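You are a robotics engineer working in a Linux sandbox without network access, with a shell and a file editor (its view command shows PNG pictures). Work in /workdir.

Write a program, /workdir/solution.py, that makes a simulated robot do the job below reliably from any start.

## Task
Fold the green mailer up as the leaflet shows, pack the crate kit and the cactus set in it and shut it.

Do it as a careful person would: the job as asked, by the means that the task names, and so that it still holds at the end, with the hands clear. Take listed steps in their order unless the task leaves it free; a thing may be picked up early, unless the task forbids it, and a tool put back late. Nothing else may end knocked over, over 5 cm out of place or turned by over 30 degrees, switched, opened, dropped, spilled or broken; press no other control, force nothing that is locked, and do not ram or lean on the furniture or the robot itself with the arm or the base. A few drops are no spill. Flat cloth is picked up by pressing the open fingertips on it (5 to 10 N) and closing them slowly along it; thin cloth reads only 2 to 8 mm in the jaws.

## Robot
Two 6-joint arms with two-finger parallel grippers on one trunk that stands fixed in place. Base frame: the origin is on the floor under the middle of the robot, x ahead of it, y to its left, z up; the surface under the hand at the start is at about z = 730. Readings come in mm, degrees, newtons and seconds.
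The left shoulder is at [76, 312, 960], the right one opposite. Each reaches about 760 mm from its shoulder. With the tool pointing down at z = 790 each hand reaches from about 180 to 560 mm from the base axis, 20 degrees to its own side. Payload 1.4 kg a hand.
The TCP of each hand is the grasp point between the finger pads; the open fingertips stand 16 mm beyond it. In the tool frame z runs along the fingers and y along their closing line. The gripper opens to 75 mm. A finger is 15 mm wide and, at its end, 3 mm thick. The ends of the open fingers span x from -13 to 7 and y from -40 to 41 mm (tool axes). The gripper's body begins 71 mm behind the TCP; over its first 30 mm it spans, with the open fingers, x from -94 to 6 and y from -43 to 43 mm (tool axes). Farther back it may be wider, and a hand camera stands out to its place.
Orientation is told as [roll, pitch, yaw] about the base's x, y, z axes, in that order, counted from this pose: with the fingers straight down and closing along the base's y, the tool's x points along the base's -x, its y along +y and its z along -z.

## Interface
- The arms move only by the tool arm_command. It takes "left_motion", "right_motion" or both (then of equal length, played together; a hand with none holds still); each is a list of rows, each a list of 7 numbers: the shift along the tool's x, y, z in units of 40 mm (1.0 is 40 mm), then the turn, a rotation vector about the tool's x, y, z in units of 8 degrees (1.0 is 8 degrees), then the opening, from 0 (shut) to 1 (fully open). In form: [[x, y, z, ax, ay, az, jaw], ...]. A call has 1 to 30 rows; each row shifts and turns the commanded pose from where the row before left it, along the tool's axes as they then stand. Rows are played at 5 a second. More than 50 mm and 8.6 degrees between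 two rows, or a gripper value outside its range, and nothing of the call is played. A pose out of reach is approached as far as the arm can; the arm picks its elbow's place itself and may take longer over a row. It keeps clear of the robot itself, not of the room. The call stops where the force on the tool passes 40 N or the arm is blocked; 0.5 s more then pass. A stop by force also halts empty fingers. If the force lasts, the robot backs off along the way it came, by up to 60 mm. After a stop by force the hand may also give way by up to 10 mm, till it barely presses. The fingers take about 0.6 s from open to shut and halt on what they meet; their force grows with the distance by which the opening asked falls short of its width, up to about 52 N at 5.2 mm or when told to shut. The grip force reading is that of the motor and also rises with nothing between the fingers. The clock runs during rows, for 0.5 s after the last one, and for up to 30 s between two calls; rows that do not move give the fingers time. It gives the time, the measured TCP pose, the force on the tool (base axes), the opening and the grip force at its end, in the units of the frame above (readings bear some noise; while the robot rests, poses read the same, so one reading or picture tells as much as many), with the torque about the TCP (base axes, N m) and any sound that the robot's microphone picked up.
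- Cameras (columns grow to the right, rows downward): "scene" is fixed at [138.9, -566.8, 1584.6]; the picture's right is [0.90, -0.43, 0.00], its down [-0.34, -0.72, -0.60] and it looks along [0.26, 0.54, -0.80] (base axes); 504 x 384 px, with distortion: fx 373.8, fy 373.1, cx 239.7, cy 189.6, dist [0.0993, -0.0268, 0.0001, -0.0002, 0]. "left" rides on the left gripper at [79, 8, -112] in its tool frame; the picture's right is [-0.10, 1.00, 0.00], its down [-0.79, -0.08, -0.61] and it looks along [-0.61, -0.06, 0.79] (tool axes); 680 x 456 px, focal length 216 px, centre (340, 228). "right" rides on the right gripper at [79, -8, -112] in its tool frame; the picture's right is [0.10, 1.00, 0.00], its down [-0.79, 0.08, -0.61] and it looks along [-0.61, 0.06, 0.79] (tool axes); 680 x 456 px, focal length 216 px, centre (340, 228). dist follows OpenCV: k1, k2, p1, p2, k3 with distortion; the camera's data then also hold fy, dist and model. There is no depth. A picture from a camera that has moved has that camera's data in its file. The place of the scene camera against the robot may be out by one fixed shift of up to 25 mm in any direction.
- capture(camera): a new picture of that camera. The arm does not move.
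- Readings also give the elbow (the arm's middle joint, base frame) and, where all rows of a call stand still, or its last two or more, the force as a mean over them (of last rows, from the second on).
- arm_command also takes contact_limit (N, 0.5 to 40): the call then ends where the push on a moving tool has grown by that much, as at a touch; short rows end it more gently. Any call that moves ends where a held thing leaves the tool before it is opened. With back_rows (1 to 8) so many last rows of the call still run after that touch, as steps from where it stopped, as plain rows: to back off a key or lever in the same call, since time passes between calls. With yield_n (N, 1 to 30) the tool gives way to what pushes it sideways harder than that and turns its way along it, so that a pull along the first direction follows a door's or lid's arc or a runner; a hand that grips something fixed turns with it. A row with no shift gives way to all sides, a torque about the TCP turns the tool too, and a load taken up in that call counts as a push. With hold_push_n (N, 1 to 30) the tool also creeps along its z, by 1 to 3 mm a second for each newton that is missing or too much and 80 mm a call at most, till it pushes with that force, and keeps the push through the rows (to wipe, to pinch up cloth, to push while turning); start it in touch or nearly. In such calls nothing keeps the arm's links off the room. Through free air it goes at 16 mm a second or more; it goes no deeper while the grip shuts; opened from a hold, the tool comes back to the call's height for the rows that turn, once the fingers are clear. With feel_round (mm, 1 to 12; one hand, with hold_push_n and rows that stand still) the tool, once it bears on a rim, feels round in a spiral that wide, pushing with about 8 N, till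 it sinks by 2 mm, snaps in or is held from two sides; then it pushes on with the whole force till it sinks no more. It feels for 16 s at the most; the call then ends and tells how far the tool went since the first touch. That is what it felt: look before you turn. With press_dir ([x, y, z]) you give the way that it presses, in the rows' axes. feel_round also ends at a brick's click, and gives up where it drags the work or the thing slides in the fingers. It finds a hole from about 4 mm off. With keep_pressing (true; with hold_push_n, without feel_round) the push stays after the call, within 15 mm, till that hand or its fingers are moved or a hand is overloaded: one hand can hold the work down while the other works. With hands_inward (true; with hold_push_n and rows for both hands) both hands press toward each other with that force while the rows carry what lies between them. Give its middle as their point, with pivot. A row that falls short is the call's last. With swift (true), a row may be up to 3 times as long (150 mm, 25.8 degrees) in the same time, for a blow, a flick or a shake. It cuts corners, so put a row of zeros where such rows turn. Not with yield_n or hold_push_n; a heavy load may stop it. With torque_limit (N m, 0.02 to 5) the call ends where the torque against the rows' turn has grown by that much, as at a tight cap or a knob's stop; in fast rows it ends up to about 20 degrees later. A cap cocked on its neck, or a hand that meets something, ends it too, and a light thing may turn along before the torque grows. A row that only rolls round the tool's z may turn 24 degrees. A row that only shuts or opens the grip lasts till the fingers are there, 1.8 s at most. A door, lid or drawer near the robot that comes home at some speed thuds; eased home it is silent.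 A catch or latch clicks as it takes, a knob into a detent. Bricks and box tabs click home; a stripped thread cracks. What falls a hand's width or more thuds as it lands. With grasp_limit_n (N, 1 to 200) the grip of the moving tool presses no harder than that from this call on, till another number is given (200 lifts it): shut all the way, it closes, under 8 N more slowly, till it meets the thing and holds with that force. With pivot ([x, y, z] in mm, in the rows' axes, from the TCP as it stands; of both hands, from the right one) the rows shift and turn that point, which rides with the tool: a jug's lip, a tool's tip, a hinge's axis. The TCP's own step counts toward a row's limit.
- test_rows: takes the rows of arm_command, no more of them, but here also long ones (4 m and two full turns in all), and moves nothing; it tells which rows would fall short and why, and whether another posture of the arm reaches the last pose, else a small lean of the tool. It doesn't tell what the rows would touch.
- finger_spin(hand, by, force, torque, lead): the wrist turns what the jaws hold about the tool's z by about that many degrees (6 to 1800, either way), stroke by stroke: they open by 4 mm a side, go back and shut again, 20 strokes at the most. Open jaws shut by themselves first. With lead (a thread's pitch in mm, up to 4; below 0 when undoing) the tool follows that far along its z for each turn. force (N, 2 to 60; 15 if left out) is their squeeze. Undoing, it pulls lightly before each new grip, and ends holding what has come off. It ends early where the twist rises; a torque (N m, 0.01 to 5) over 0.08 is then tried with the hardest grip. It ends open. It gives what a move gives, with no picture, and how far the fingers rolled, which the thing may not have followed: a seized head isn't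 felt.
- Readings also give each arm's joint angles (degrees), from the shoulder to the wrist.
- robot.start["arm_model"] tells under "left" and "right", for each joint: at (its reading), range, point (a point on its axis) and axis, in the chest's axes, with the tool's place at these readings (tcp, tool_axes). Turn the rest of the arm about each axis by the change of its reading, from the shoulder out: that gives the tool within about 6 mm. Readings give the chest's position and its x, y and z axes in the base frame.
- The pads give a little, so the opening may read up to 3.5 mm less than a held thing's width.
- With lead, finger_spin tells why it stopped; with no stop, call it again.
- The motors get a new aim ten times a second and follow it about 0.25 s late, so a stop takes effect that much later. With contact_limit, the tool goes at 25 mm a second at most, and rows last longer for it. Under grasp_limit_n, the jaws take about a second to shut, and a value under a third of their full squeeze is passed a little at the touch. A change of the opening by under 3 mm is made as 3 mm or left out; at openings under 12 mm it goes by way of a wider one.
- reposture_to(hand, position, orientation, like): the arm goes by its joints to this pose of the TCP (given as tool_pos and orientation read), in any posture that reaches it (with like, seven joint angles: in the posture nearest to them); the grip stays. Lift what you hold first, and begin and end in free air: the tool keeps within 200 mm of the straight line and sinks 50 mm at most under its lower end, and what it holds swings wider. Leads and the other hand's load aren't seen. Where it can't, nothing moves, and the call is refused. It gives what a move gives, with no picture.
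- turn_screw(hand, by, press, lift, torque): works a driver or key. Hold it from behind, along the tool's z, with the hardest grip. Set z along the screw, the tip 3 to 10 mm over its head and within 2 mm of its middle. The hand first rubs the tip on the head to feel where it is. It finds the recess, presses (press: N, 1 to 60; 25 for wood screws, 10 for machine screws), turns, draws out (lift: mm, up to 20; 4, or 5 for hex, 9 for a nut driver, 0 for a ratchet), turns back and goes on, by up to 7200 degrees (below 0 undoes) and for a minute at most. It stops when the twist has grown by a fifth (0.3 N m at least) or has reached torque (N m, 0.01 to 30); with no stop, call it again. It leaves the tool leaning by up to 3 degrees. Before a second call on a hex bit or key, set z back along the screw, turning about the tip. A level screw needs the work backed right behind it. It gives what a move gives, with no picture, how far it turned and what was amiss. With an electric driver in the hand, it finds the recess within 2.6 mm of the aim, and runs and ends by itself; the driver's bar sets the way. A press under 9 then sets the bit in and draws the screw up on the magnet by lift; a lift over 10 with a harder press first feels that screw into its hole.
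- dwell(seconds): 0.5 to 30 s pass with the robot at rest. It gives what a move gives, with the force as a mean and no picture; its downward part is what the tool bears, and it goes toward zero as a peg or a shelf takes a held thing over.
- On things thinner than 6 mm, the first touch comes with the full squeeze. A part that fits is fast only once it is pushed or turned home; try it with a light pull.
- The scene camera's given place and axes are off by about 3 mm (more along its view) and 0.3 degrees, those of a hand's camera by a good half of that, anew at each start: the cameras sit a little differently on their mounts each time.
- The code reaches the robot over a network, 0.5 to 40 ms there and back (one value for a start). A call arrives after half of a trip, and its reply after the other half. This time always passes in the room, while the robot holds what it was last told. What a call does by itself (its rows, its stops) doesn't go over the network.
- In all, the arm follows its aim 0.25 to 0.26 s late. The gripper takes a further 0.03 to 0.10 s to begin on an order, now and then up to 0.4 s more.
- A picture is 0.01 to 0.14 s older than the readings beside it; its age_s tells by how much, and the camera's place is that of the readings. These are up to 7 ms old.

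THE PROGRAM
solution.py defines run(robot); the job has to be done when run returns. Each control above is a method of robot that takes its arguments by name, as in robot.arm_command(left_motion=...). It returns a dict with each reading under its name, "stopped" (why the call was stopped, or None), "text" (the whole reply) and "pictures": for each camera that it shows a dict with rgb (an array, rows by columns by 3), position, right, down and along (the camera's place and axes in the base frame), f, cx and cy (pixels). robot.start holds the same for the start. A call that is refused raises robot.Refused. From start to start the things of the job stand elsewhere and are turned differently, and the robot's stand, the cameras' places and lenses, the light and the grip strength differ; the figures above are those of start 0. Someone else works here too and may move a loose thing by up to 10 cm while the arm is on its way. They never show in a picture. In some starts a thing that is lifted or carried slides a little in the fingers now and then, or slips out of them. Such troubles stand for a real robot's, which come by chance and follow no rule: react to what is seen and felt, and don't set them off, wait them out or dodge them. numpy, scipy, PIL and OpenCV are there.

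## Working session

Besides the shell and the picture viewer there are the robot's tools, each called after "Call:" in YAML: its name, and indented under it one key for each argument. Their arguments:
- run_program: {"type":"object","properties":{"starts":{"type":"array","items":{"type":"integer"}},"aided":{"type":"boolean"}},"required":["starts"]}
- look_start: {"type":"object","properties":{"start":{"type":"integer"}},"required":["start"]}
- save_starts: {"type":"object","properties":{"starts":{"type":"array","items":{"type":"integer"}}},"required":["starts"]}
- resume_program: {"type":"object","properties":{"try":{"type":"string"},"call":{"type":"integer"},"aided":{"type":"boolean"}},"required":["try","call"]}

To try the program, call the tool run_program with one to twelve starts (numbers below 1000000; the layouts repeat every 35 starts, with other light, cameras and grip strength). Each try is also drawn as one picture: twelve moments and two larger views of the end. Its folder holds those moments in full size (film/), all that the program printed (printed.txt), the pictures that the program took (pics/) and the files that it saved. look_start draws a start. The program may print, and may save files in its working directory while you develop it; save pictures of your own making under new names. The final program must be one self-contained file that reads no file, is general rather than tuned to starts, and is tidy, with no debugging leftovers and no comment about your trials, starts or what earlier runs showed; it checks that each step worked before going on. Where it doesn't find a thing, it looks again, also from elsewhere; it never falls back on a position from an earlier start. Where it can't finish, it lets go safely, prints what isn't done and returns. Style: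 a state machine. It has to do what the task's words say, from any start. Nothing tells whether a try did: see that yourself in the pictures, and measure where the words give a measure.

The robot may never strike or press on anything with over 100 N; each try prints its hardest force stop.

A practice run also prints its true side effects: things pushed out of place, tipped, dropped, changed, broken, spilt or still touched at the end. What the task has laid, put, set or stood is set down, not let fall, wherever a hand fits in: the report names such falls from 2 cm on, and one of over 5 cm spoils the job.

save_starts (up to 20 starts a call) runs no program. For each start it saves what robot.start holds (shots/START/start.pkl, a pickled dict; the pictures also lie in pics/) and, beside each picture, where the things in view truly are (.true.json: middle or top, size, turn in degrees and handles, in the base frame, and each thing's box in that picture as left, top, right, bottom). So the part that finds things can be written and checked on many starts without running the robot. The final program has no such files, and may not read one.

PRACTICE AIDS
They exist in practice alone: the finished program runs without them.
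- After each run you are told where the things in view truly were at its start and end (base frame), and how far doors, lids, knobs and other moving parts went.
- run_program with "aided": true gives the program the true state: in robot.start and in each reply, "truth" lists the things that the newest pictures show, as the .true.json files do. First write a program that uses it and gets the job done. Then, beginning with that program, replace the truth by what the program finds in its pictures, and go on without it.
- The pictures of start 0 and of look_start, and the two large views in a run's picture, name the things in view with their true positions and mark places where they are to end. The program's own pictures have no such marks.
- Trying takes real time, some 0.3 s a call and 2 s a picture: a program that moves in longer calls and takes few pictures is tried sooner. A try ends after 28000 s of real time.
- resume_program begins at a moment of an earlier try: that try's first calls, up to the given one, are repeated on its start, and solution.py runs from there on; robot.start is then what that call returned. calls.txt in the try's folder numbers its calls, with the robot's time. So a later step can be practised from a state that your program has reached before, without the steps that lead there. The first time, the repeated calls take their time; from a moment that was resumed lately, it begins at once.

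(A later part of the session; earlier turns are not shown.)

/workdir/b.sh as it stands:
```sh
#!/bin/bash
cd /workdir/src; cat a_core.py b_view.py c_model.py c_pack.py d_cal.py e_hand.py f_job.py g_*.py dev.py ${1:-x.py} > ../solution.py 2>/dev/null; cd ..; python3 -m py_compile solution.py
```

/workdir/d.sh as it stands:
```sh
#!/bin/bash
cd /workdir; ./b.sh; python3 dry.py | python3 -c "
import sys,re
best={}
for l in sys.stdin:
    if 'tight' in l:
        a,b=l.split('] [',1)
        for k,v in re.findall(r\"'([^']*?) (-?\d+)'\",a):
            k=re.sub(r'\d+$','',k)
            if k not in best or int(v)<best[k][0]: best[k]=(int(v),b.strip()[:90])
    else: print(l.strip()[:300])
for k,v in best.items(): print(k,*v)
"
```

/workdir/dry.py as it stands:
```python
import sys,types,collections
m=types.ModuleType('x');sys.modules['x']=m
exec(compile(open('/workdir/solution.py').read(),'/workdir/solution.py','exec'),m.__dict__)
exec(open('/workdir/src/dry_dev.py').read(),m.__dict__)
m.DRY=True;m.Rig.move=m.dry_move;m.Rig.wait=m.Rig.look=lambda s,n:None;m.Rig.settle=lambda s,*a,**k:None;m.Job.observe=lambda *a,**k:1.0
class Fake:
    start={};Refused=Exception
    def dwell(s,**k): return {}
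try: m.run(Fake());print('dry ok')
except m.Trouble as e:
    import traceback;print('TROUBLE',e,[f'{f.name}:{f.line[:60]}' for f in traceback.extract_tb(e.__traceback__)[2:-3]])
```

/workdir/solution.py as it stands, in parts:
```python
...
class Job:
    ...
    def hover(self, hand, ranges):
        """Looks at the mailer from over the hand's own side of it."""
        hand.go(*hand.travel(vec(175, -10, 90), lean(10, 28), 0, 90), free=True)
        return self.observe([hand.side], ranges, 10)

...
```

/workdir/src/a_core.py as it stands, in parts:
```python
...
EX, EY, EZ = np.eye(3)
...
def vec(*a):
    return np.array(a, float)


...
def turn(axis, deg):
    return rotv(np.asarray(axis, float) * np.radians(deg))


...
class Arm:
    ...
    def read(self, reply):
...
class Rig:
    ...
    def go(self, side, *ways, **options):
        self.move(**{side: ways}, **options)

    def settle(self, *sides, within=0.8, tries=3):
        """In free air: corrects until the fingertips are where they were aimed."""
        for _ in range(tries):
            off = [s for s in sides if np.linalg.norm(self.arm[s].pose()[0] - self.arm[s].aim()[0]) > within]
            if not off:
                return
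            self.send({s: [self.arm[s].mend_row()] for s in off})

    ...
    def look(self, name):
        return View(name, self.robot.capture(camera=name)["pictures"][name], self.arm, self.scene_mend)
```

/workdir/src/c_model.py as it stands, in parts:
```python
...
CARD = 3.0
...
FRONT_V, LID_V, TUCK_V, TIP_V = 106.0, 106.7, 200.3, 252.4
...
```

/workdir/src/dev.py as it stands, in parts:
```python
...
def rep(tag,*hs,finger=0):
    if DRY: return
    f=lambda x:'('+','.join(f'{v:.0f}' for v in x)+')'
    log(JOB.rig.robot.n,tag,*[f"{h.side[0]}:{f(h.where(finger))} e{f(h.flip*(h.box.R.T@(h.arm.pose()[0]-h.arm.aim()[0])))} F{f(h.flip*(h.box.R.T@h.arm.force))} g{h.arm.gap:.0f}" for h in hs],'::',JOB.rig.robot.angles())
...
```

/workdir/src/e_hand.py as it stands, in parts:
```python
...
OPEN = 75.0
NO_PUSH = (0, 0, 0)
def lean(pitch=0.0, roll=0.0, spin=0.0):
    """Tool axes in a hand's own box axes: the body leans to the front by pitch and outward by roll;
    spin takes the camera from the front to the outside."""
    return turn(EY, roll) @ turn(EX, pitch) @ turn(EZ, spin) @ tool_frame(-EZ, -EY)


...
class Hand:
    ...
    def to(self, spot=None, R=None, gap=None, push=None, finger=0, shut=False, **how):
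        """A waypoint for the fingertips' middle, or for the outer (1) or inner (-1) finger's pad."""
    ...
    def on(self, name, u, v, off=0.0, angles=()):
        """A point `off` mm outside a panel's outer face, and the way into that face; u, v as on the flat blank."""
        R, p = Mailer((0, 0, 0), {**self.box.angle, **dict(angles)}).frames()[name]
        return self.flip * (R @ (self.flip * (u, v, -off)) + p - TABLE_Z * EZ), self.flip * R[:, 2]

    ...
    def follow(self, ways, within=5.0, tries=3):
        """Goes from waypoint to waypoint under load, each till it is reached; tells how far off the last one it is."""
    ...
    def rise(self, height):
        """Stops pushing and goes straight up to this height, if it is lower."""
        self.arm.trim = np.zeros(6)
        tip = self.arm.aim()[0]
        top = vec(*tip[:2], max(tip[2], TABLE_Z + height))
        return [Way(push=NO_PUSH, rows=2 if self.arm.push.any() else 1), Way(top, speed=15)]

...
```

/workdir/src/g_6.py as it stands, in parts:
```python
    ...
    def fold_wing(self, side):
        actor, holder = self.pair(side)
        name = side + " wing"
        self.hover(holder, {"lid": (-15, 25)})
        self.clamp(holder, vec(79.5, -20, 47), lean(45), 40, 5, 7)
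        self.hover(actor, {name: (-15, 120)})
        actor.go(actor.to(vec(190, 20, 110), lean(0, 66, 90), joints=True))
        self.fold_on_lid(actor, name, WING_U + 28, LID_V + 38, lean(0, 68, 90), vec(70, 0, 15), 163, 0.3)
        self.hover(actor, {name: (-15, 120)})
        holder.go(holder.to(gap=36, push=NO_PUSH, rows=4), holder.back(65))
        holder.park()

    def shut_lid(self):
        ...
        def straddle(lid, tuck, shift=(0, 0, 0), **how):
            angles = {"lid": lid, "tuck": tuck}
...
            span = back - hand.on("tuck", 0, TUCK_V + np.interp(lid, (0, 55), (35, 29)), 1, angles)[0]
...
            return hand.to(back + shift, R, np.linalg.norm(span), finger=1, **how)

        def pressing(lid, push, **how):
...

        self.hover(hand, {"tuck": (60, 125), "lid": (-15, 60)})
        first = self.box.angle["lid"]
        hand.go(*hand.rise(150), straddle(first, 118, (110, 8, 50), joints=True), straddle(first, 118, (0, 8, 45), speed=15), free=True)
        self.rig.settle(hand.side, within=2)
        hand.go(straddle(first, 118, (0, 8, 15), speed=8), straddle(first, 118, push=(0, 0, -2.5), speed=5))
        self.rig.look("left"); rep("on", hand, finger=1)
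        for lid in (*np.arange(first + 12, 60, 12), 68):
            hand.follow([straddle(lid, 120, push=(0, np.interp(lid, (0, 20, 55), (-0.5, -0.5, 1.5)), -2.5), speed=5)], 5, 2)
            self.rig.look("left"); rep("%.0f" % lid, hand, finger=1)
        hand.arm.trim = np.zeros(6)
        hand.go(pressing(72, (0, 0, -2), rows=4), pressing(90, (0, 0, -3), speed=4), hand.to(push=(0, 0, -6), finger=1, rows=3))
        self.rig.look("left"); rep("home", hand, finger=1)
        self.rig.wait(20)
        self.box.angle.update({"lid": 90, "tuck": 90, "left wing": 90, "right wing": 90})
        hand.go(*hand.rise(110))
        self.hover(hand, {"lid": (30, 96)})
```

View /workdir/tmp/a.png

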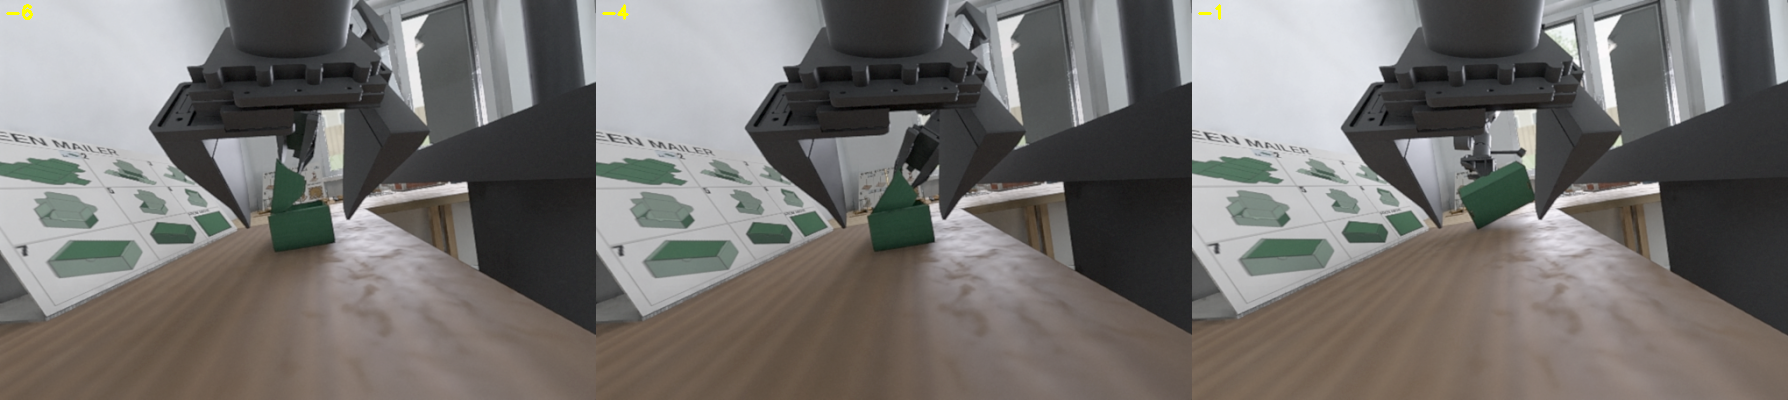

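```bash
cd /workdir && python3 - <<'E'
p='src/g_6.py';s=open(p).read()
a=s.index("        first = self.box.angle[\"lid\"]");b=s.index("        hand.go(pressing(72")
s=s[:a]+'''        first = self.box.angle["lid"]
        hand.go(*hand.rise(150), straddle(first, 112, (110, 8, 50), joints=True), straddle(first, 112, (0, 8, 45), speed=15), free=True)
        self.rig.settle(hand.side, within=2)
        hand.go(straddle(first, 112, (0, 8, 15), speed=8), straddle(first, 115, push=(0, 0, -2), speed=5),
                straddle(first, 135, push=(0, 0, -3), speed=4), doubled(first, 3, gap=10, rows=5), doubled(first, 4, shut=True, rows=5),
                grasp_limit_n=30)
        self.rig.look("left"); rep("on", hand)
        for lid in np.linspace(first + 8, 52, 5):
            hand.follow([doubled(lid, np.interp(lid, (20, 45), (8, 4)), shut=True, speed=5)], 5, 2)
            self.rig.look("left"); rep("%.0f" % lid, hand)
        hand.arm.trim = np.zeros(6)
        for lid in (57, 68):
            hand.go(straddle(lid, 122, push=(0, 0.5, -3), speed=5), grasp_limit_n=200)
            self.rig.look("left"); rep("%.0f" % lid, hand, finger=1)
'''+s[b:]
s=s.replace('''        def pressing(''','''        def doubled(lid, press, **how):
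            spot = hand.on("lid", 0, TUCK_V - 32, -CARD, {"lid": lid})[0]
            return hand.to(spot, turn(EX, lid + 2) @ lean(0, 30, 90), push=(0, 0, -press), **how)

        def pressing(''')
s=s.replace("hand.go(*hand.rise(110))\n        self.hover(hand, {\"lid\": (30, 96)})","hand.go(hand.to(gap=OPEN, push=NO_PUSH, rows=2), *hand.rise(175))\n        self.hover(hand, {\"lid\": (30, 96)})")
s=s.replace("vec(70, 0, 15), 163, 0.3)","vec(70, 0, 15), 160, 0.3)")
open(p,'w').write(s)
E
./d.sh
```

```text
TROUBLE the right hand cannot reach [460.   9. 914.] ['run:j.shut_lid()', 'shut_lid:hand.go(*hand.rise(150), straddle(first, 112, (110, 8, 50), ', 'go:self.rig.go(self.side, *ways, **options)']
```

```bash
cd /workdir && wc -l src/*.py && cat src/g_6.py src/x.py && cat d.sh b.sh l.sh
```

```text
  360 src/a_core.py
   90 src/b_view.py
  248 src/c_model.py
   86 src/c_pack.py
   48 src/d_cal.py
   79 src/dev.py
   37 src/dry_dev.py
  139 src/e_hand.py
   77 src/f_job.py
   98 src/g_1.py
   78 src/g_2.py
   68 src/g_3.py
   67 src/g_4.py
   91 src/g_5.py
  115 src/g_6.py
    7 src/x.py
 1688 total

    def clamp(self, hand, spot, R, gap, least, press):
        """Comes in along the fingers, shuts them on the card and presses the mailer on the table."""
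        hand.go(*hand.travel(spot - 65 * R[:, 2], R, gap, 90), free=True)
        self.rig.settle(hand.side, within=2)
        hand.go(hand.to(spot, speed=10), hand.to(gap=0, rows=6), hand.to(push=(0, 0, -press), rows=3), grasp_limit_n=200)
        rep("clamp", hand)
        if hand.arm.gap < least:
            raise Trouble("the fingers missed the card")

    def fold_on_lid(self, actor, name, u, v, R, away, top, backing):
        """Folds a flap of the standing lid: the front finger pushes it round, as hard as it takes, until the other
        finger is behind the lid; then the two pinch it till the crease has set. The hand that holds the mailer
        pushes back with the share `backing` of the force."""
        holder, panel = self.pair(actor.side)[1], PANELS[name]
        behind = actor.on("lid", 0, LID_V + 50)[0][1]

        def contact(angle, load=0.0, pull=0.0, shift=(0, 0, 0), **how):
            spot, inward = actor.on(name, u, v, np.interp(angle, (0, 90, 130), (6, 3, 1)), {name: angle})
            outward = actor.on(name, u, v, 0, {name: angle - 90})[1]
            gap = max(0.0, behind + np.interp(angle, (40, 100, 135), (0, 7, 0)) - spot[1])
            return actor.to(spot + shift, R, gap, load * inward + pull * outward, finger=-1, **how), spot, inward, outward

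        def play(way):
            back = Way(push=vec(*(-backing * way.push[:2]), holder.arm.push[2]), rows=2)
            self.rig.move(**{actor.side: [way], holder.side: [back]})

        first = min(self.box.angle[name], 85)
        actor.go(*actor.rise(90), contact(first - 22, shift=away, joints=True)[0], contact(first - 22, speed=15)[0], free=True)
        self.rig.settle(actor.side, within=2)
        load, pull = 1.5, 0.0
        for angle in np.linspace(first + 8, 112, max(2, int((120 - first) / 14))):
            for _ in range(6):
                way, spot, inward, outward = contact(angle, load, pull, speed=6)
                play(way)
                lag = spot - actor.where(-1)
                load = np.clip(load + np.clip(0.25 * lag @ inward, -2, 2), 1, 14)
                pull = np.clip(pull + 0.2 * lag @ outward, -0.5 * load, 0.5 * load)
                if lag @ inward < 4:
                    break
            self.box.angle[name] = angle
            self.rig.look(actor.side); rep("%.0f %.1fN %.1f" % (angle, load, pull), actor, holder, finger=-1)
            if lag @ inward > 10:
                break
        else:
            for angle, share in ((128, 0.7), (143, 0.35), (top, 0.2)):
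                play(contact(angle, share * load, 2.0, speed=4)[0])
                self.rig.look(actor.side); rep("%.0f" % angle, actor, holder, finger=-1)
            self.rig.wait(15)
        self.box.angle[name] = 0.6 * angle
        for share, left in ((0.85, 0.2), (0.72, 0.2), (0.58, 0.05), (0.42, 0)):
            play(contact(share * angle, left * load, speed=6)[0])
        actor.go(contact(0.42 * angle, shift=away, speed=15)[0])

    def fold_tuck(self):
        actor, holder, box = self.right, self.left, self.box
        self.hover(holder, {"lid": (-15, 25), "tuck": (-15, 110)})
        self.clamp(holder, holder.on("lid", 56, LID_V + 34, -CARD / 2)[0],
                   turn(EX, box.angle["back"] + box.angle["lid"] - 90) @ lean(0, 66, 90), 40, 0.8, 5)
        self.fold_on_lid(actor, "tuck", -8, TUCK_V + 38, lean(6, 35, 90), vec(120, 0, 30), 168, 0.8)
        actor.park(150)
        holder.go(holder.to(gap=30, push=NO_PUSH, rows=4), holder.back(65))
        self.hover(holder, {"tuck": (-15, 125), "lid": (-15, 25)})

    def fold_wing(self, side):
        actor, holder = self.pair(side)
        name = side + " wing"
        self.hover(holder, {"lid": (-15, 25)})
        self.clamp(holder, vec(79.5, -20, 47), lean(45), 40, 5, 7)
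        self.hover(actor, {name: (-15, 120)})
        actor.go(actor.to(vec(190, 20, 110), lean(0, 66, 90), joints=True))
        self.fold_on_lid(actor, name, WING_U + 28, LID_V + 38, lean(0, 68, 90), vec(70, 0, 15), 160, 0.3)
        self.hover(actor, {name: (-15, 120)})
        holder.go(holder.to(gap=36, push=NO_PUSH, rows=4), holder.back(65))
        holder.park()

    def shut_lid(self):
        """Takes the lid and the bent tuck between two fingers, swings the tuck in behind the front wall and presses the lid home."""
        hand = self.right

        def straddle(lid, tuck, shift=(0, 0, 0), **how):
            angles = {"lid": lid, "tuck": tuck}
            back = hand.on("lid", 0, TUCK_V - np.interp(lid, (0, 55), (16, 27)), 1, angles)[0]
            span = back - hand.on("tuck", 0, TUCK_V + np.interp(lid, (0, 55), (35, 29)), 1, angles)[0]
            R = turn(EX, np.degrees(np.arctan2(span[2], span[1]))) @ lean(0, 30, 90)
            return hand.to(back + shift, R, np.linalg.norm(span), finger=1, **how)

        def doubled(lid, press, **how):
            spot = hand.on("lid", 0, TUCK_V - 32, -CARD, {"lid": lid})[0]
            return hand.to(spot, turn(EX, lid + 2) @ lean(0, 30, 90), push=(0, 0, -press), **how)

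        def pressing(lid, push, **how):
            return hand.to(hand.on("lid", 0, TUCK_V - 22, 1, {"lid": lid})[0], turn(EX, 25) @ lean(0, 30, 90), 56, push, 1, **how)

        self.hover(hand, {"tuck": (60, 125), "lid": (-15, 60)})
        first = self.box.angle["lid"]
        hand.go(*hand.rise(150), straddle(first, 112, (110, 8, 50), joints=True), straddle(first, 112, (0, 8, 45), speed=15), free=True)
        self.rig.settle(hand.side, within=2)
        hand.go(straddle(first, 112, (0, 8, 15), speed=8), straddle(first, 115, push=(0, 0, -2), speed=5),
                straddle(first, 135, push=(0, 0, -3), speed=4), doubled(first, 3, gap=10, rows=5), doubled(first, 4, shut=True, rows=5),
                grasp_limit_n=30)
        self.rig.look("left"); rep("on", hand)
        for lid in np.linspace(first + 8, 52, 5):
            hand.follow([doubled(lid, np.interp(lid, (20, 45), (8, 4)), shut=True, speed=5)], 5, 2)
            self.rig.look("left"); rep("%.0f" % lid, hand)
        hand.arm.trim = np.zeros(6)
        for lid in (57, 68):
            hand.go(straddle(lid, 122, push=(0, 0.5, -3), speed=5), grasp_limit_n=200)
            self.rig.look("left"); rep("%.0f" % lid, hand, finger=1)
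        hand.go(pressing(72, (0, 0, -2), rows=4), pressing(90, (0, 0, -3), speed=4), hand.to(push=(0, 0, -6), finger=1, rows=3))
        self.rig.look("left"); rep("home", hand, finger=1)
        self.rig.wait(20)
        self.box.angle.update({"lid": 90, "tuck": 90, "left wing": 90, "right wing": 90})
        hand.go(hand.to(gap=OPEN, push=NO_PUSH, rows=2), *hand.rise(175))
        self.hover(hand, {"lid": (30, 96)})
@guard
def run(robot):
    j=load('062_start0/ck_wings.pkl',robot)
    j.left.go(*j.left.travel(vec(230,-30,70),lean(10,50,90),OPEN,100))
    j.shut_lid()
    j.rig.wait(30);j.rig.look('left');rep('end')
    save('shut',j)
#!/bin/bash
cd /workdir; ./b.sh; python3 dry.py | python3 -c "
import sys,re
best={}
for l in sys.stdin:
    if 'tight' in l:
        a,b=l.split('] [',1)
        for k,v in re.findall(r\"'([^']*?) (-?\d+)'\",a):
            k=re.sub(r'\d+$','',k)
            if k not in best or int(v)<best[k][0]: best[k]=(int(v),b.strip()[:90])
    else: print(l.strip()[:300])
for k,v in best.items(): print(k,*v)
"
#!/bin/bash
cd /workdir/src; cat a_core.py b_view.py c_model.py c_pack.py d_cal.py e_hand.py f_job.py g_*.py dev.py ${1:-x.py} > ../solution.py 2>/dev/null; cd ..; python3 -m py_compile solution.py
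#!/bin/bash
cd /workdir; n=$(ls runs | tail -1 | cut -d_ -f1); for d in runs/${1:-$n}_*; do echo "== $d"; cat $d/log.txt; done
```

```bash
cd /workdir && cat src/a_core.py src/e_hand.py src/f_job.py
```

```text
"""Folds a roll-end mailer, packs two small boxes in it and shuts it."""
import re

import cv2
import numpy as np
from scipy.optimize import least_squares, minimize

# ---------------------------------------------------------------- geometry
TABLE_Z = 730.0
TIP = 16.0  # the fingertips stand this far beyond the TCP
DOWN = np.diag([-1.0, 1.0, -1.0])
EX, EY, EZ = np.eye(3)
HANDS = ("left", "right")


class Trouble(Exception):
    """A step that did not work."""


def vec(*a):
    return np.array(a, float)


def unit(v):
    v = np.asarray(v, float)
    return v / np.linalg.norm(v)


def rotv(v):
    """Rotation matrix of a rotation vector in radians."""
    return cv2.Rodrigues(np.asarray(v, float))[0]


def logm(R):
    return cv2.Rodrigues(np.ascontiguousarray(R))[0].ravel()


def turn(axis, deg):
    return rotv(np.asarray(axis, float) * np.radians(deg))


def from_rpy(r, p, y):
    return turn(EZ, y) @ turn(EY, p) @ turn(EX, r) @ DOWN


def sin(deg):
    return np.sin(np.radians(deg))


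def cos(deg):
    return np.cos(np.radians(deg))


def wrap(deg):
    return (deg + 180.0) % 360.0 - 180.0


def tool_frame(along, back):
    """Tool axes: fingers along `along`, the camera's side toward `back`."""
    z = unit(along)
    x = unit(np.asarray(back, float) - z * (z @ back))
    return np.column_stack([x, np.cross(z, x), z])


# ---------------------------------------------------------------- one arm
JOINTS = [0, 1, 3, 4, 5, 6]
GAIN = vec(80, 80, 80, 10, 10, 10)  # N m per radian
LAG = vec(0.2, 0.6, 0.35, 0.25, 0.35, 0.3)  # degrees that friction holds a joint back
# calibration: joint offsets, camera shift and turn, sag under weight, backlash
CAL_MEAN = np.r_[np.zeros(12), 0, 0.03, 0.08, 0.35, 0.1, 0, -0.12, np.zeros(5)]
CAL_SPREAD = np.r_[[2.0] * 6, [1.5] * 3, [0.2] * 3, 0.01, 0.03, 0.06, 0.2, 0.2, 0.01, [0.08] * 6]


class Arm:
    """Kinematics of one arm, with the difference between read and true pose."""

    def __init__(self, start, side):
        model = start["arm_model"][side]
        chest = np.array(start["chest position"], float)
        self.side = side
        self.sign = 1 if side == "left" else -1
        self.q0 = np.array(model["at"])[JOINTS]
        self.limits = np.array(model["range"])[JOINTS]
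        self.points = np.array(model["point"])[JOINTS] + chest
        self.axes = np.array([unit(a) for a in np.array(model["axis"])[JOINTS]])
        self.tcp0 = np.array(model["tcp"]) + chest
        u, _, vt = np.linalg.svd(np.array(model["tool_axes"]).T)
        self.rot0 = u @ vt
        self.cal = CAL_MEAN.copy()
        self.way = np.zeros(6)  # the way that each joint last went
        self.lag = np.array([-LAG, LAG])
        self.jaw = 1.0
        self.q = self.q0.copy()
        self.read(start)
        self.sync()

    def chain(self, q):
        R, t = np.eye(3), np.zeros(3)
        points, axes = np.zeros((6, 3)), np.zeros((6, 3))
        for i in range(6):
            points[i], axes[i] = R @ self.points[i] + t, R @ self.axes[i]
            step = rotv(self.axes[i] * np.radians(q[i] - self.q0[i]))
            t = t + R @ (self.points[i] - step @ self.points[i])
            R = R @ step
        return R @ self.tcp0 + t, R @ self.rot0, points, axes

    def fk(self, q):
        return self.chain(q)[:2]

    def ik(self, p, R, q=None):
        """Joint angles for a TCP pose, or None."""
        if q is None:
            d = p - self.points[0]
            q = vec(-self.sign * np.degrees(np.arctan2(d[1], d[0])), 45, 70, 50, 90, 0)
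            Rq = self.fk(q)[1]
            q[5] = self.sign * np.degrees(np.arctan2(R[:, 0] @ Rq[:, 1], R[:, 0] @ Rq[:, 0])) * (Rq[:, 2] @ self.chain(q)[3][5]) * self.sign
        q = np.array(q, float)
        for _ in range(40):
            pc, Rc, points, axes = self.chain(q)
            err = np.r_[p - pc, 200 * logm(R @ Rc.T)]
            if np.abs(err).max() < 0.02:
                return q
            jac = np.vstack([np.cross(axes, pc - points).T, 200 * axes.T])
            dq = np.degrees(np.linalg.solve(jac.T @ jac + 25 * np.eye(6), jac.T @ err))
            q = q + dq * min(1.0, 25 / np.abs(dq).max())
        return None

    def margin(self, q):
        """Degrees from the nearest joint limit."""
        if q is None:
            return -99.0
        return min((q - self.limits[:, 0]).min(), (self.limits[:, 1] - q).min())

    def weight_torque(self, q):
        p, R, pts, axes = self.chain(q)
        middles = [(pts[1] + pts[2]) / 2, (pts[2] + pts[3]) / 2, pts[4], p - R @ vec(40, 0, 110)]
        torque = np.zeros(6)
        for middle, kg, n in zip(middles, (1.3, 1.0, 0.8, 0.7), (2, 3, 4, 6)):
            d = middle - pts[:n]
            torque[:n] += 0.0098 * kg * (d[:, 0] * axes[:n, 1] - d[:, 1] * axes[:n, 0])
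        return torque

    def slack(self, q, way, cal=None, torque=None):
        """True minus read joint angles."""
        cal = self.cal if cal is None else cal
        torque = self.weight_torque(q) if torque is None else torque
        return cal[:6] + cal[12:18] * torque + cal[18:24] * way

    def read(self, reply):
        s = self.side
        self.read_pose = np.array(reply[s + "_tool_pos"], float), from_rpy(*reply[s + "_orientation"])
        rough = np.array(reply[s + "_joint angles"], float)[JOINTS]
        fine = self.ik(*self.read_pose, rough)
        self.q = rough if fine is None else (rough + fine) / 2
        self.gap = reply[s + "_finger_gap"]
        self.force = np.array(reply[s + "_wrist_force"], float)

    def sync(self):
        """Takes the commanded pose to be where the arm is."""
        self.cmd = self.read_pose
        self.q_cmd = self.q.copy()
        self.q_aim = self.q.copy()
        self.push = np.zeros(4)
        self.trim = np.zeros(6)  # how far the commands lead, to bear an unforeseen load

    def pose(self):
        """True place of the fingertips and the tool's axes."""
        return self.pose_at(self.q)

    def pose_at(self, q):
        p, R = self.fk(q + self.slack(q, self.way))
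        return p + TIP * R[:, 2], R

    def aim(self):
        return self.pose_at(self.q_aim)

    def hulls(self, whole):
        """Corner points of convex pieces that enclose the hand, or the whole arm."""
        tip, R = self.pose()

        def slab(x0, x1, y0, y1, z):
            return [tip + R @ vec(x, y, -z) for x in (x0, x1) for y in (y0, y1)]

        half = self.gap / 2
        out = [slab(-96, 8, -46, 46, 85) + slab(-96, 8, -46, 46, 120), slab(-80, -8, -36, 36, 120) + slab(-80, -8, -36, 36, 175)]
        for s in (-1, 1):
            knee = slab(-28, 7, s * half, s * (half + 13), 35)
            out += [slab(-8, 7, s * half, s * (half + 4), -1) + knee, knee + slab(-90, 7, s * half * 0.3, s * (half * 0.3 + 34), 85)]
        if whole:
            out.append(slab(-20, 102, -24, 24, 112) + slab(-20, 102, -24, 24, 160))
            joints = self.chain(self.q + self.cal[:6])[2]
            ball = 55 * np.vstack([np.eye(3), -np.eye(3), np.mgrid[-1:2:2, -1:2:2, -1:2:2].reshape(3, -1).T * 0.58])
            out += [np.vstack([a + ball, b + ball]) for a, b in zip(joints, joints[1:])]
        return [np.array(points) for points in out]

    def solve(self, tip, R, q=None):
        """Joint readings at which the fingertips truly have this pose, or None."""
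        q = self.ik(tip - TIP * R[:, 2], R, q)
        if q is None:
            return None
        return q - self.slack(q - self.slack(q, self.way), self.way)

    def reach(self, tip, R):
        return self.margin(self.solve(tip, R))

    def row(self, q, push, jaw, assist=1.0):
        """The next row: aims at joint angles q, ahead of friction, pushing with `push` newtons."""
        self.way = np.clip(self.way + (q - self.q_aim) / 0.1, -1, 1)
        self.q_aim, self.push, self.jaw = q, push, jaw
        lag = self.lag.mean(0) + assist * self.way * (self.lag[1] - self.lag[0]) / 2
        return self.row_to(q + lag + self.trim + self.wind_up(q, push))

    def wind_up(self, q, push):
        if not push.any():
            return np.zeros(6)
        p, R, points, axes = self.chain(q)
        spot = p + TIP * R[:, 2] + push[3] * R[:, 1]
        return np.degrees(np.cross(axes, spot - points) @ push[:3] / 1000 / GAIN)

    def row_to(self, q_cmd):
        q_cmd = np.clip(q_cmd, self.limits[:, 0] + 0.5, self.limits[:, 1] - 0.5)
        p0, R0 = self.cmd
        p, R = self.fk(q_cmd)
        shift, spin = R0.T @ (p - p0), np.degrees(logm(R0.T @ R))
        share = min(1.0, 49 / max(np.linalg.norm(shift), 1e-9), 8.5 / max(np.linalg.norm(spin), 1e-9))
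        shift, spin = shift * share, spin * share
        self.cmd = p0 + R0 @ shift, R0 @ rotv(np.radians(spin))
        self.q_cmd = q_cmd
        return [float(x) for x in (*(shift / 40), *(spin / 8), self.jaw)]

    def learn_lag(self):
        """At rest in free air: notes how far each joint stays behind its command."""
        seen = self.q_cmd - self.q
        for j in range(6):
            if abs(self.way[j]) > 0.99 and abs(self.q_aim[j] - self.q[j]) < 0.8:
                k = int(self.way[j] > 0)
                self.lag[k, j] += 0.3 * (seen[j] - self.lag[k, j])

    def mend_row(self):
        """A row that takes out what is left between aim and reading."""
        err = self.q_aim - self.q
        q_cmd = self.q_cmd.copy()
        for j in np.flatnonzero(np.abs(err) > vec(0.06, 0.06, 0.07, 0.12, 0.15, 0.3)):
            way = np.sign(err[j])
            mid, half = self.lag[:, j].mean(), (self.lag[1, j] - self.lag[0, j]) / 2
            if way * (self.q_cmd[j] - self.q[j] - mid) > 0.5 * half:
                q_cmd[j] += err[j]
            else:
                q_cmd[j] = self.q_aim[j] + mid + 0.9 * way * half
            self.way[j] = way
        return self.row_to(q_cmd)


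class Way:
    """A waypoint: fingertips' place, tool axes, and how to get there."""

    def __init__(self, tip=None, R=None, jaw=None, push=None, speed=30.0, rows=1, joints=False):
        self.tip, self.R, self.jaw, self.push = tip, R, jaw, push
        self.speed, self.rows, self.joints = speed, rows, joints


# ---------------------------------------------------------------- both arms
class Rig:
    """Plays waypoints on both arms."""

    def __init__(self, robot):
        self.robot = robot
        self.reply = robot.start
        self.arm = {side: Arm(robot.start, side) for side in HANDS}
        self.sounds = []
        self.scene_mend = None

    def plan(self, arm, ways):
        """Joint angles, push and opening for each row of a list of waypoints."""
        steps = []
        q, push, jaw = arm.q_aim, arm.push, arm.jaw
        tip, R = arm.aim()
        for way in ways:
            tip1 = tip if way.tip is None else np.asarray(way.tip, float)
            R1 = R if way.R is None else way.R
            push1 = push if way.push is None else np.r_[way.push, 0.0][:4]
            jaw1 = jaw if way.jaw is None else way.jaw
            spin = logm(R.T @ R1)
            n = max(way.rows, np.linalg.norm(tip1 - tip) / way.speed,
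                    np.degrees(np.linalg.norm(spin)) / min(7.0, way.speed * 0.6))
            q_from, q_to = q, arm.solve(tip1, R1) if way.joints else None
            if way.joints:
                if arm.margin(q_to) < 1:
                    raise Trouble("the %s hand cannot reach %s" % (arm.side, np.round(tip1)))
                poses = [arm.fk(q + (q_to - q) * k / 8) for k in range(9)]
                n = max([n] + [8 * max(np.linalg.norm(b[0] - a[0]) / way.speed,
                                       np.degrees(np.linalg.norm(logm(a[1].T @ b[1]))) / 7)
                               for a, b in zip(poses, poses[1:])])
            n = int(np.ceil(n - 1e-6))
            for k in range(1, n + 1):
                s = k / n
                if way.joints:
                    q = q_from + (q_to - q_from) * s
                elif way.tip is not None or way.R is not None:
                    q = arm.solve(tip + (tip1 - tip) * s, R @ rotv(spin * s), q)
                    if arm.margin(q) < 0.5:
                        raise Trouble("the %s hand cannot reach %s" % (arm.side, np.round(tip1)))
                steps.append((q, push + (push1 - push) * s, jaw + (jaw1 - jaw) * s))
            tip, R, push, jaw = tip1, R1, push1, jaw1
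        return steps

    def send(self, rows, **options):
        """Plays rows and tells how many were done: fewer only if the fingers lost touch with something."""
        reply = self.robot.arm_command(**{side + "_motion": r for side, r in rows.items()}, **options)
        self.reply = reply
        for arm in self.arm.values():
            arm.read(reply)
        self.sounds += [line for line in reply["text"].split("\n") if "sound" in line or "click" in line]
        stop = reply["stopped"] or "".join(str(reply[key]) for key in reply if "reach" in key)
        if not stop:
            return max(len(r) for r in rows.values())
        for side in rows:
            self.arm[side].sync()
        if "left the tool" not in stop:
            raise Trouble("a move was cut short: " + stop)
        return int(re.search(r"stopped in row (\d+)", reply["text"] + "stopped in row 1").group(1)) - 1

    def move(self, left=(), right=(), free=False, carrying=False, **options):
        """Plays the waypoints; `free` says that the hands end in free air, `carrying` that a thing must stay in them."""
        plans = {side: self.plan(self.arm[side], ways) for side, ways in zip(HANDS, (left, right)) if ways}
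        first, total, stops = 0, max(len(p) for p in plans.values()), 0
        while first < total:
            count = min(30, total - first)
            rows = {}
            for side, steps in plans.items():
                arm = self.arm[side]
                if first < len(steps):
                    part = [arm.row(*step) for step in steps[first:first + count]]
                    rows[side] = part + [[0.0] * 6 + [arm.jaw]] * (count - len(part))
            done = self.send(rows, **options)
            first, stops = first + done, stops + (done < count)
            if stops > (0 if carrying else 5):
                raise Trouble("something slipped from the fingers")
        if free:
            for side in plans:
                self.arm[side].learn_lag()

    def go(self, side, *ways, **options):
        self.move(**{side: ways}, **options)

    def settle(self, *sides, within=0.8, tries=3):
        """In free air: corrects until the fingertips are where they were aimed."""
        for _ in range(tries):
            off = [s for s in sides if np.linalg.norm(self.arm[s].pose()[0] - self.arm[s].aim()[0]) > within]
            if not off:
                return
            self.send({s: [self.arm[s].mend_row()] for s in off})

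    def wait(self, seconds):
        reply = self.robot.dwell(seconds=seconds)
        for arm in self.arm.values():
            arm.read(reply)

    def look(self, name):
        return View(name, self.robot.capture(camera=name)["pictures"][name], self.arm, self.scene_mend)


# ---------------------------------------------------------------- a hand at work on the mailer
OPEN = 75.0
NO_PUSH = (0, 0, 0)


def lean(pitch=0.0, roll=0.0, spin=0.0):
    """Tool axes in a hand's own box axes: the body leans to the front by pitch and outward by roll;
    spin takes the camera from the front to the outside."""
    return turn(EY, roll) @ turn(EX, pitch) @ turn(EZ, spin) @ tool_frame(-EZ, -EY)


def heel(R):
    """How far a fingertip's lowest corner lies under its middle."""
    return 6.0 * abs(R[2, 0]) + 3.0 * abs(R[2, 1])


def bear(R, force):
    """A push on the table that leans a little the way the fingers point, which the wrist bears more stiffly."""
    return force * vec(0.4 * R[0, 2], 0.4 * R[1, 2], -1)


class Hand:
    """Moves one arm in the mailer's axes, with u counted toward the arm's own side."""

    def __init__(self, rig, side, box):
        self.rig, self.side, self.box = rig, side, box
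        self.arm = rig.arm[side]
        self.flip = vec(SIGN[side], 1, 1)
        self.R, self.gap = lean(), OPEN

    def to(self, spot=None, R=None, gap=None, push=None, finger=0, shut=False, **how):
        """A waypoint for the fingertips' middle, or for the outer (1) or inner (-1) finger's pad."""
        self.R = self.R if R is None else R
        self.gap = self.gap if gap is None else gap
        way = Way(jaw=0.0 if shut else None if gap is None else min(1.0, gap / OPEN), **how)
        if spot is not None:
            way.tip = self.box.at(*(self.flip * (spot + self.R[:, 1] * finger * self.gap / 2)))
            way.R = self.box.R @ (self.flip[:, None] * self.R * vec(1, self.flip[0], 1))
        if push is not None:
            way.push = np.r_[self.box.toward(*(self.flip * push)), -self.flip[0] * finger * self.gap / 2]
        return way

    def on(self, name, u, v, off=0.0, angles=()):
        """A point `off` mm outside a panel's outer face, and the way into that face; u, v as on the flat blank."""
        R, p = Mailer((0, 0, 0), {**self.box.angle, **dict(angles)}).frames()[name]
        return self.flip * (R @ (self.flip * (u, v, -off)) + p - TABLE_Z * EZ), self.flip * R[:, 2]

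    def go(self, *ways, **options):
        self.rig.go(self.side, *ways, **options)

    def where(self, finger=0):
        tip, R = self.arm.pose()
        return self.flip * self.box.local(tip - R[:, 1] * self.flip[0] * finger * self.arm.gap / 2)

    def axes(self):
        """The tool's true axes, in the hand's own box axes."""
        return self.flip[:, None] * (self.box.R.T @ self.arm.pose()[1]) * vec(1, self.flip[0], 1)

    def trace(self, ways, step=2):
        """Follows waypoints under load, leaning harder where the tool stays behind."""
        arm = self.arm
        for k in range(0, len(ways), step):
            self.go(*ways[k:k + step])
            most = np.degrees(vec(3.0, 3.0, 3.0, 1.2, 1.0, 0.4) / GAIN)
            arm.trim = np.clip(arm.trim + 0.6 * (arm.q_aim - arm.q), -most, most)

    def follow(self, ways, within=5.0, tries=3):
        """Goes from waypoint to waypoint under load, each till it is reached; tells how far off the last one it is."""
        for way in ways:
            for _ in range(tries):
                self.trace([way])
                off = np.linalg.norm(self.arm.pose()[0] - way.tip)
                if off < within:
                    break
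        return off

    def ease(self):
        """Stops pushing."""
        self.arm.trim = np.zeros(6)
        self.go(self.to(push=NO_PUSH, rows=2))

    def rise(self, height):
        """Stops pushing and goes straight up to this height, if it is lower."""
        self.arm.trim = np.zeros(6)
        tip = self.arm.aim()[0]
        top = vec(*tip[:2], max(tip[2], TABLE_Z + height))
        return [Way(push=NO_PUSH, rows=2 if self.arm.push.any() else 1), Way(top, speed=15)]

    def back(self, distance):
        """A waypoint straight back along the fingers from where the hand is aimed."""
        tip, R = self.arm.aim()
        return Way(tip - distance * R[:, 2], speed=15)

    def travel(self, spot, R, gap, height, finger=0):
        """Waypoints up to a height, across, and to a place in free air."""
        over = self.to(vec(spot[0], spot[1], max(height, spot[2])), R, gap, finger=finger)
        over.joints = np.linalg.norm(over.tip - self.arm.aim()[0]) > 150
        return self.rise(height) + [over, self.to(spot, finger=finger, speed=15)]

    def press(self, u, v, R, gap, force, height=40):
        """Presses the card on the table."""
        w = CARD + heel(R)
        self.go(*self.travel(vec(u, v, w + 12), R, gap, height), self.to(vec(u, v, w), speed=5),
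                self.to(push=bear(R, force), rows=3))

    def park(self, height=120):
        home = Way(vec(270, self.arm.sign * 380, 900), DOWN, joints=True)
        if np.linalg.norm(self.arm.aim()[0] - home.tip) > 30:
            self.go(*self.rise(height), home, free=True)

    def peel(self, crease, way, length, R, top, press):
        """Raises a flat flap: one finger stands by its crease, the other pinches its edge, and the hand rolls."""
        way, inset = vec(*way, 0), 9.0
        axis, span = np.cross(way, EZ), length + inset
        foot = 1 if R[:, 1] @ way > 0 else -1
        pivot = vec(*crease, CARD + heel(R)) - inset * way
        level = turn(axis, -1 - np.degrees(CARD / span)) @ R
        push = bear(R, press) - 0.3 * press * way
        self.go(*self.travel(pivot + 6 * EZ, level, span + 6, 40, foot), free=True)
        self.rig.settle(self.side)
        self.go(self.to(pivot, finger=foot, speed=4), self.to(push=bear(R, press), finger=0.6 * foot, rows=3))
        self.go(self.to(pivot, gap=span, finger=foot, shut=True), self.to(push=push, finger=0.6 * foot, rows=6),
                grasp_limit_n=0.38 * press)
        rep("pinch %.1f" % self.rig.reply[self.side + "_grasp_force"], self, finger=foot)
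        ways = []
        for angle in np.linspace(0, top, 7):
            chord = vec(inset + length * cos(angle), length * sin(angle))
            rolled = turn(axis, np.degrees(np.arctan2(*chord[::-1]))) @ level
            ways.append(self.to(pivot + EZ * 2 * sin(angle), rolled, np.hypot(*chord), push, foot, shut=True, speed=10))
        self.go(*ways)
        rep("rolled", self, finger=foot)
        held = self.arm.gap > span - 16
        if held:
            self.rig.wait(4)
        self.go(self.to(push=bear(R, press), finger=foot, gap=min(OPEN, span + 8)), self.to(rows=3), self.to(push=NO_PUSH, rows=3),
                self.to(pivot + 45 * EZ, turn(axis, 0.5 * top) @ R, finger=foot, speed=15), grasp_limit_n=200)
        return held


# ---------------------------------------------------------------- the job
# Calibration views: shift from the blank's middle (ahead, to the own side, up), then roll, pitch and spin.
VIEWS = [(0, 110, 110, 0, -20, -60), (-20, 40, 60, 15, -20, -20), (0, -30, 70, -20, -25, 20),
         (20, 20, 110, 0, -5, 60), (70, 60, 60, 25, -25, 50), (-50, 130, 50, -25, 0, 0), (40, 120, 130, 20, -35, -40)]
MIDDLE = (0, 60, 0)


class Job:
    def __init__(self, robot):
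        self.rig = Rig(robot)
        self.box = Mailer((420, 0, 0))
        self.left, self.right = (Hand(self.rig, side, self.box) for side in HANDS)

    def pair(self, side):
        """The hand on that side, and the other one."""
        return (self.left, self.right) if side == "left" else (self.right, self.left)

    def find(self):
        homes = {side: [Way(vec(270, arm.sign * 380, 900), DOWN, jaw=0, joints=True)] for side, arm in self.rig.arm.items()}
        self.rig.move(**homes, free=True)
        view = self.rig.look("scene")
        self.box.search([view], 250, 180)
        if self.box.fit([view]) < 0.5:
            raise Trouble("the blank is not in sight")

    def calibrate(self):
        shots, touches = [], []
        for hand in (self.left, self.right):
            arm, s = hand.arm, hand.arm.sign
            for dx, dy, dz, roll, pitch, spin in VIEWS:
                tip = self.box.at(0, 0, dz) + vec(dx, s * dy, 0)
                bearing = np.degrees(np.arctan2(*(tip - arm.points[0])[1::-1]))
                tools = [from_rpy(0, pitch - more, bearing) @ DOWN @ turn(EX, s * roll) @ turn(EZ, s * spin) @ DOWN
                         for more in range(0, 50, 5)]
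                tools = [R for R in tools if arm.reach(tip, R) > 8]
                if not tools:
                    continue
                hand.go(Way(tip, tools[0], joints=True), free=True)
                view, seen = self.rig.look(hand.side), Mailer(self.box.place)
                seen.search([view], 60, 12)
                matches = lock_on(view, seen)
                if matches:
                    shots.append((view, matches))
            self.box.place = calibrate(self.rig.arm, shots, touches, self.box.place)[0]
            for ahead, aside, yaw in ((0, 40, 60), (-10, 110, 0)):
                spot, R = self.card_near(self.box.at(0, 0, 0) + vec(ahead, s * aside, 0)), from_rpy(0, 0, -s * yaw)
                hand.go(Way(spot + 30 * EZ, R, joints=True), Way(spot - 10 * EZ, speed=8))
                touches.append((hand.side, arm.q.copy(), arm.way.copy(), TABLE_Z + CARD - 0.25 * arm.force[2]))
                hand.go(Way(spot + 30 * EZ))
            hand.park(60)
        self.box.place, misfit = calibrate(self.rig.arm, shots, touches, self.box.place)
        note("calibrated", len(shots), misfit, self.box.place)
        view = self.rig.look("scene")
        R, p = view.R, view.p
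        seen = Mailer(self.box.place)
        seen.search([view], 60, 6)
        seen.fit([view])
        view.p = p + self.box.at(0, 0, 0) - seen.at(0, 0, 0)
        if lock_on(view, self.box, shift=15, tilt=1.5):
            self.rig.scene_mend = view.R @ R.T, view.p - p

    def card_near(self, point):
        """The nearest place that is well inside the flat blank."""
        u, v, _ = self.box.local(point)
        spots = [self.box.at(np.clip(u, -180, 180), np.clip(v, -25, 25), 0),
                 self.box.at(np.clip(u, -55, 55), np.clip(v, -80, 220), 0)]
        return min(spots, key=lambda p: np.linalg.norm(p - point))

    def observe(self, cameras, ranges=(), shift=10.0):
        """Takes pictures and finds the mailer's place and the creases named in `ranges`."""
        views = [self.rig.look(name) for name in cameras]
        note("before", views=views, job=self, quiet=True)
        share = self.box.locate(views, dict(ranges), shift)
        note("seen", "".join(c[0] for c in cameras), share, job=self, ranges=ranges)
        return share
```

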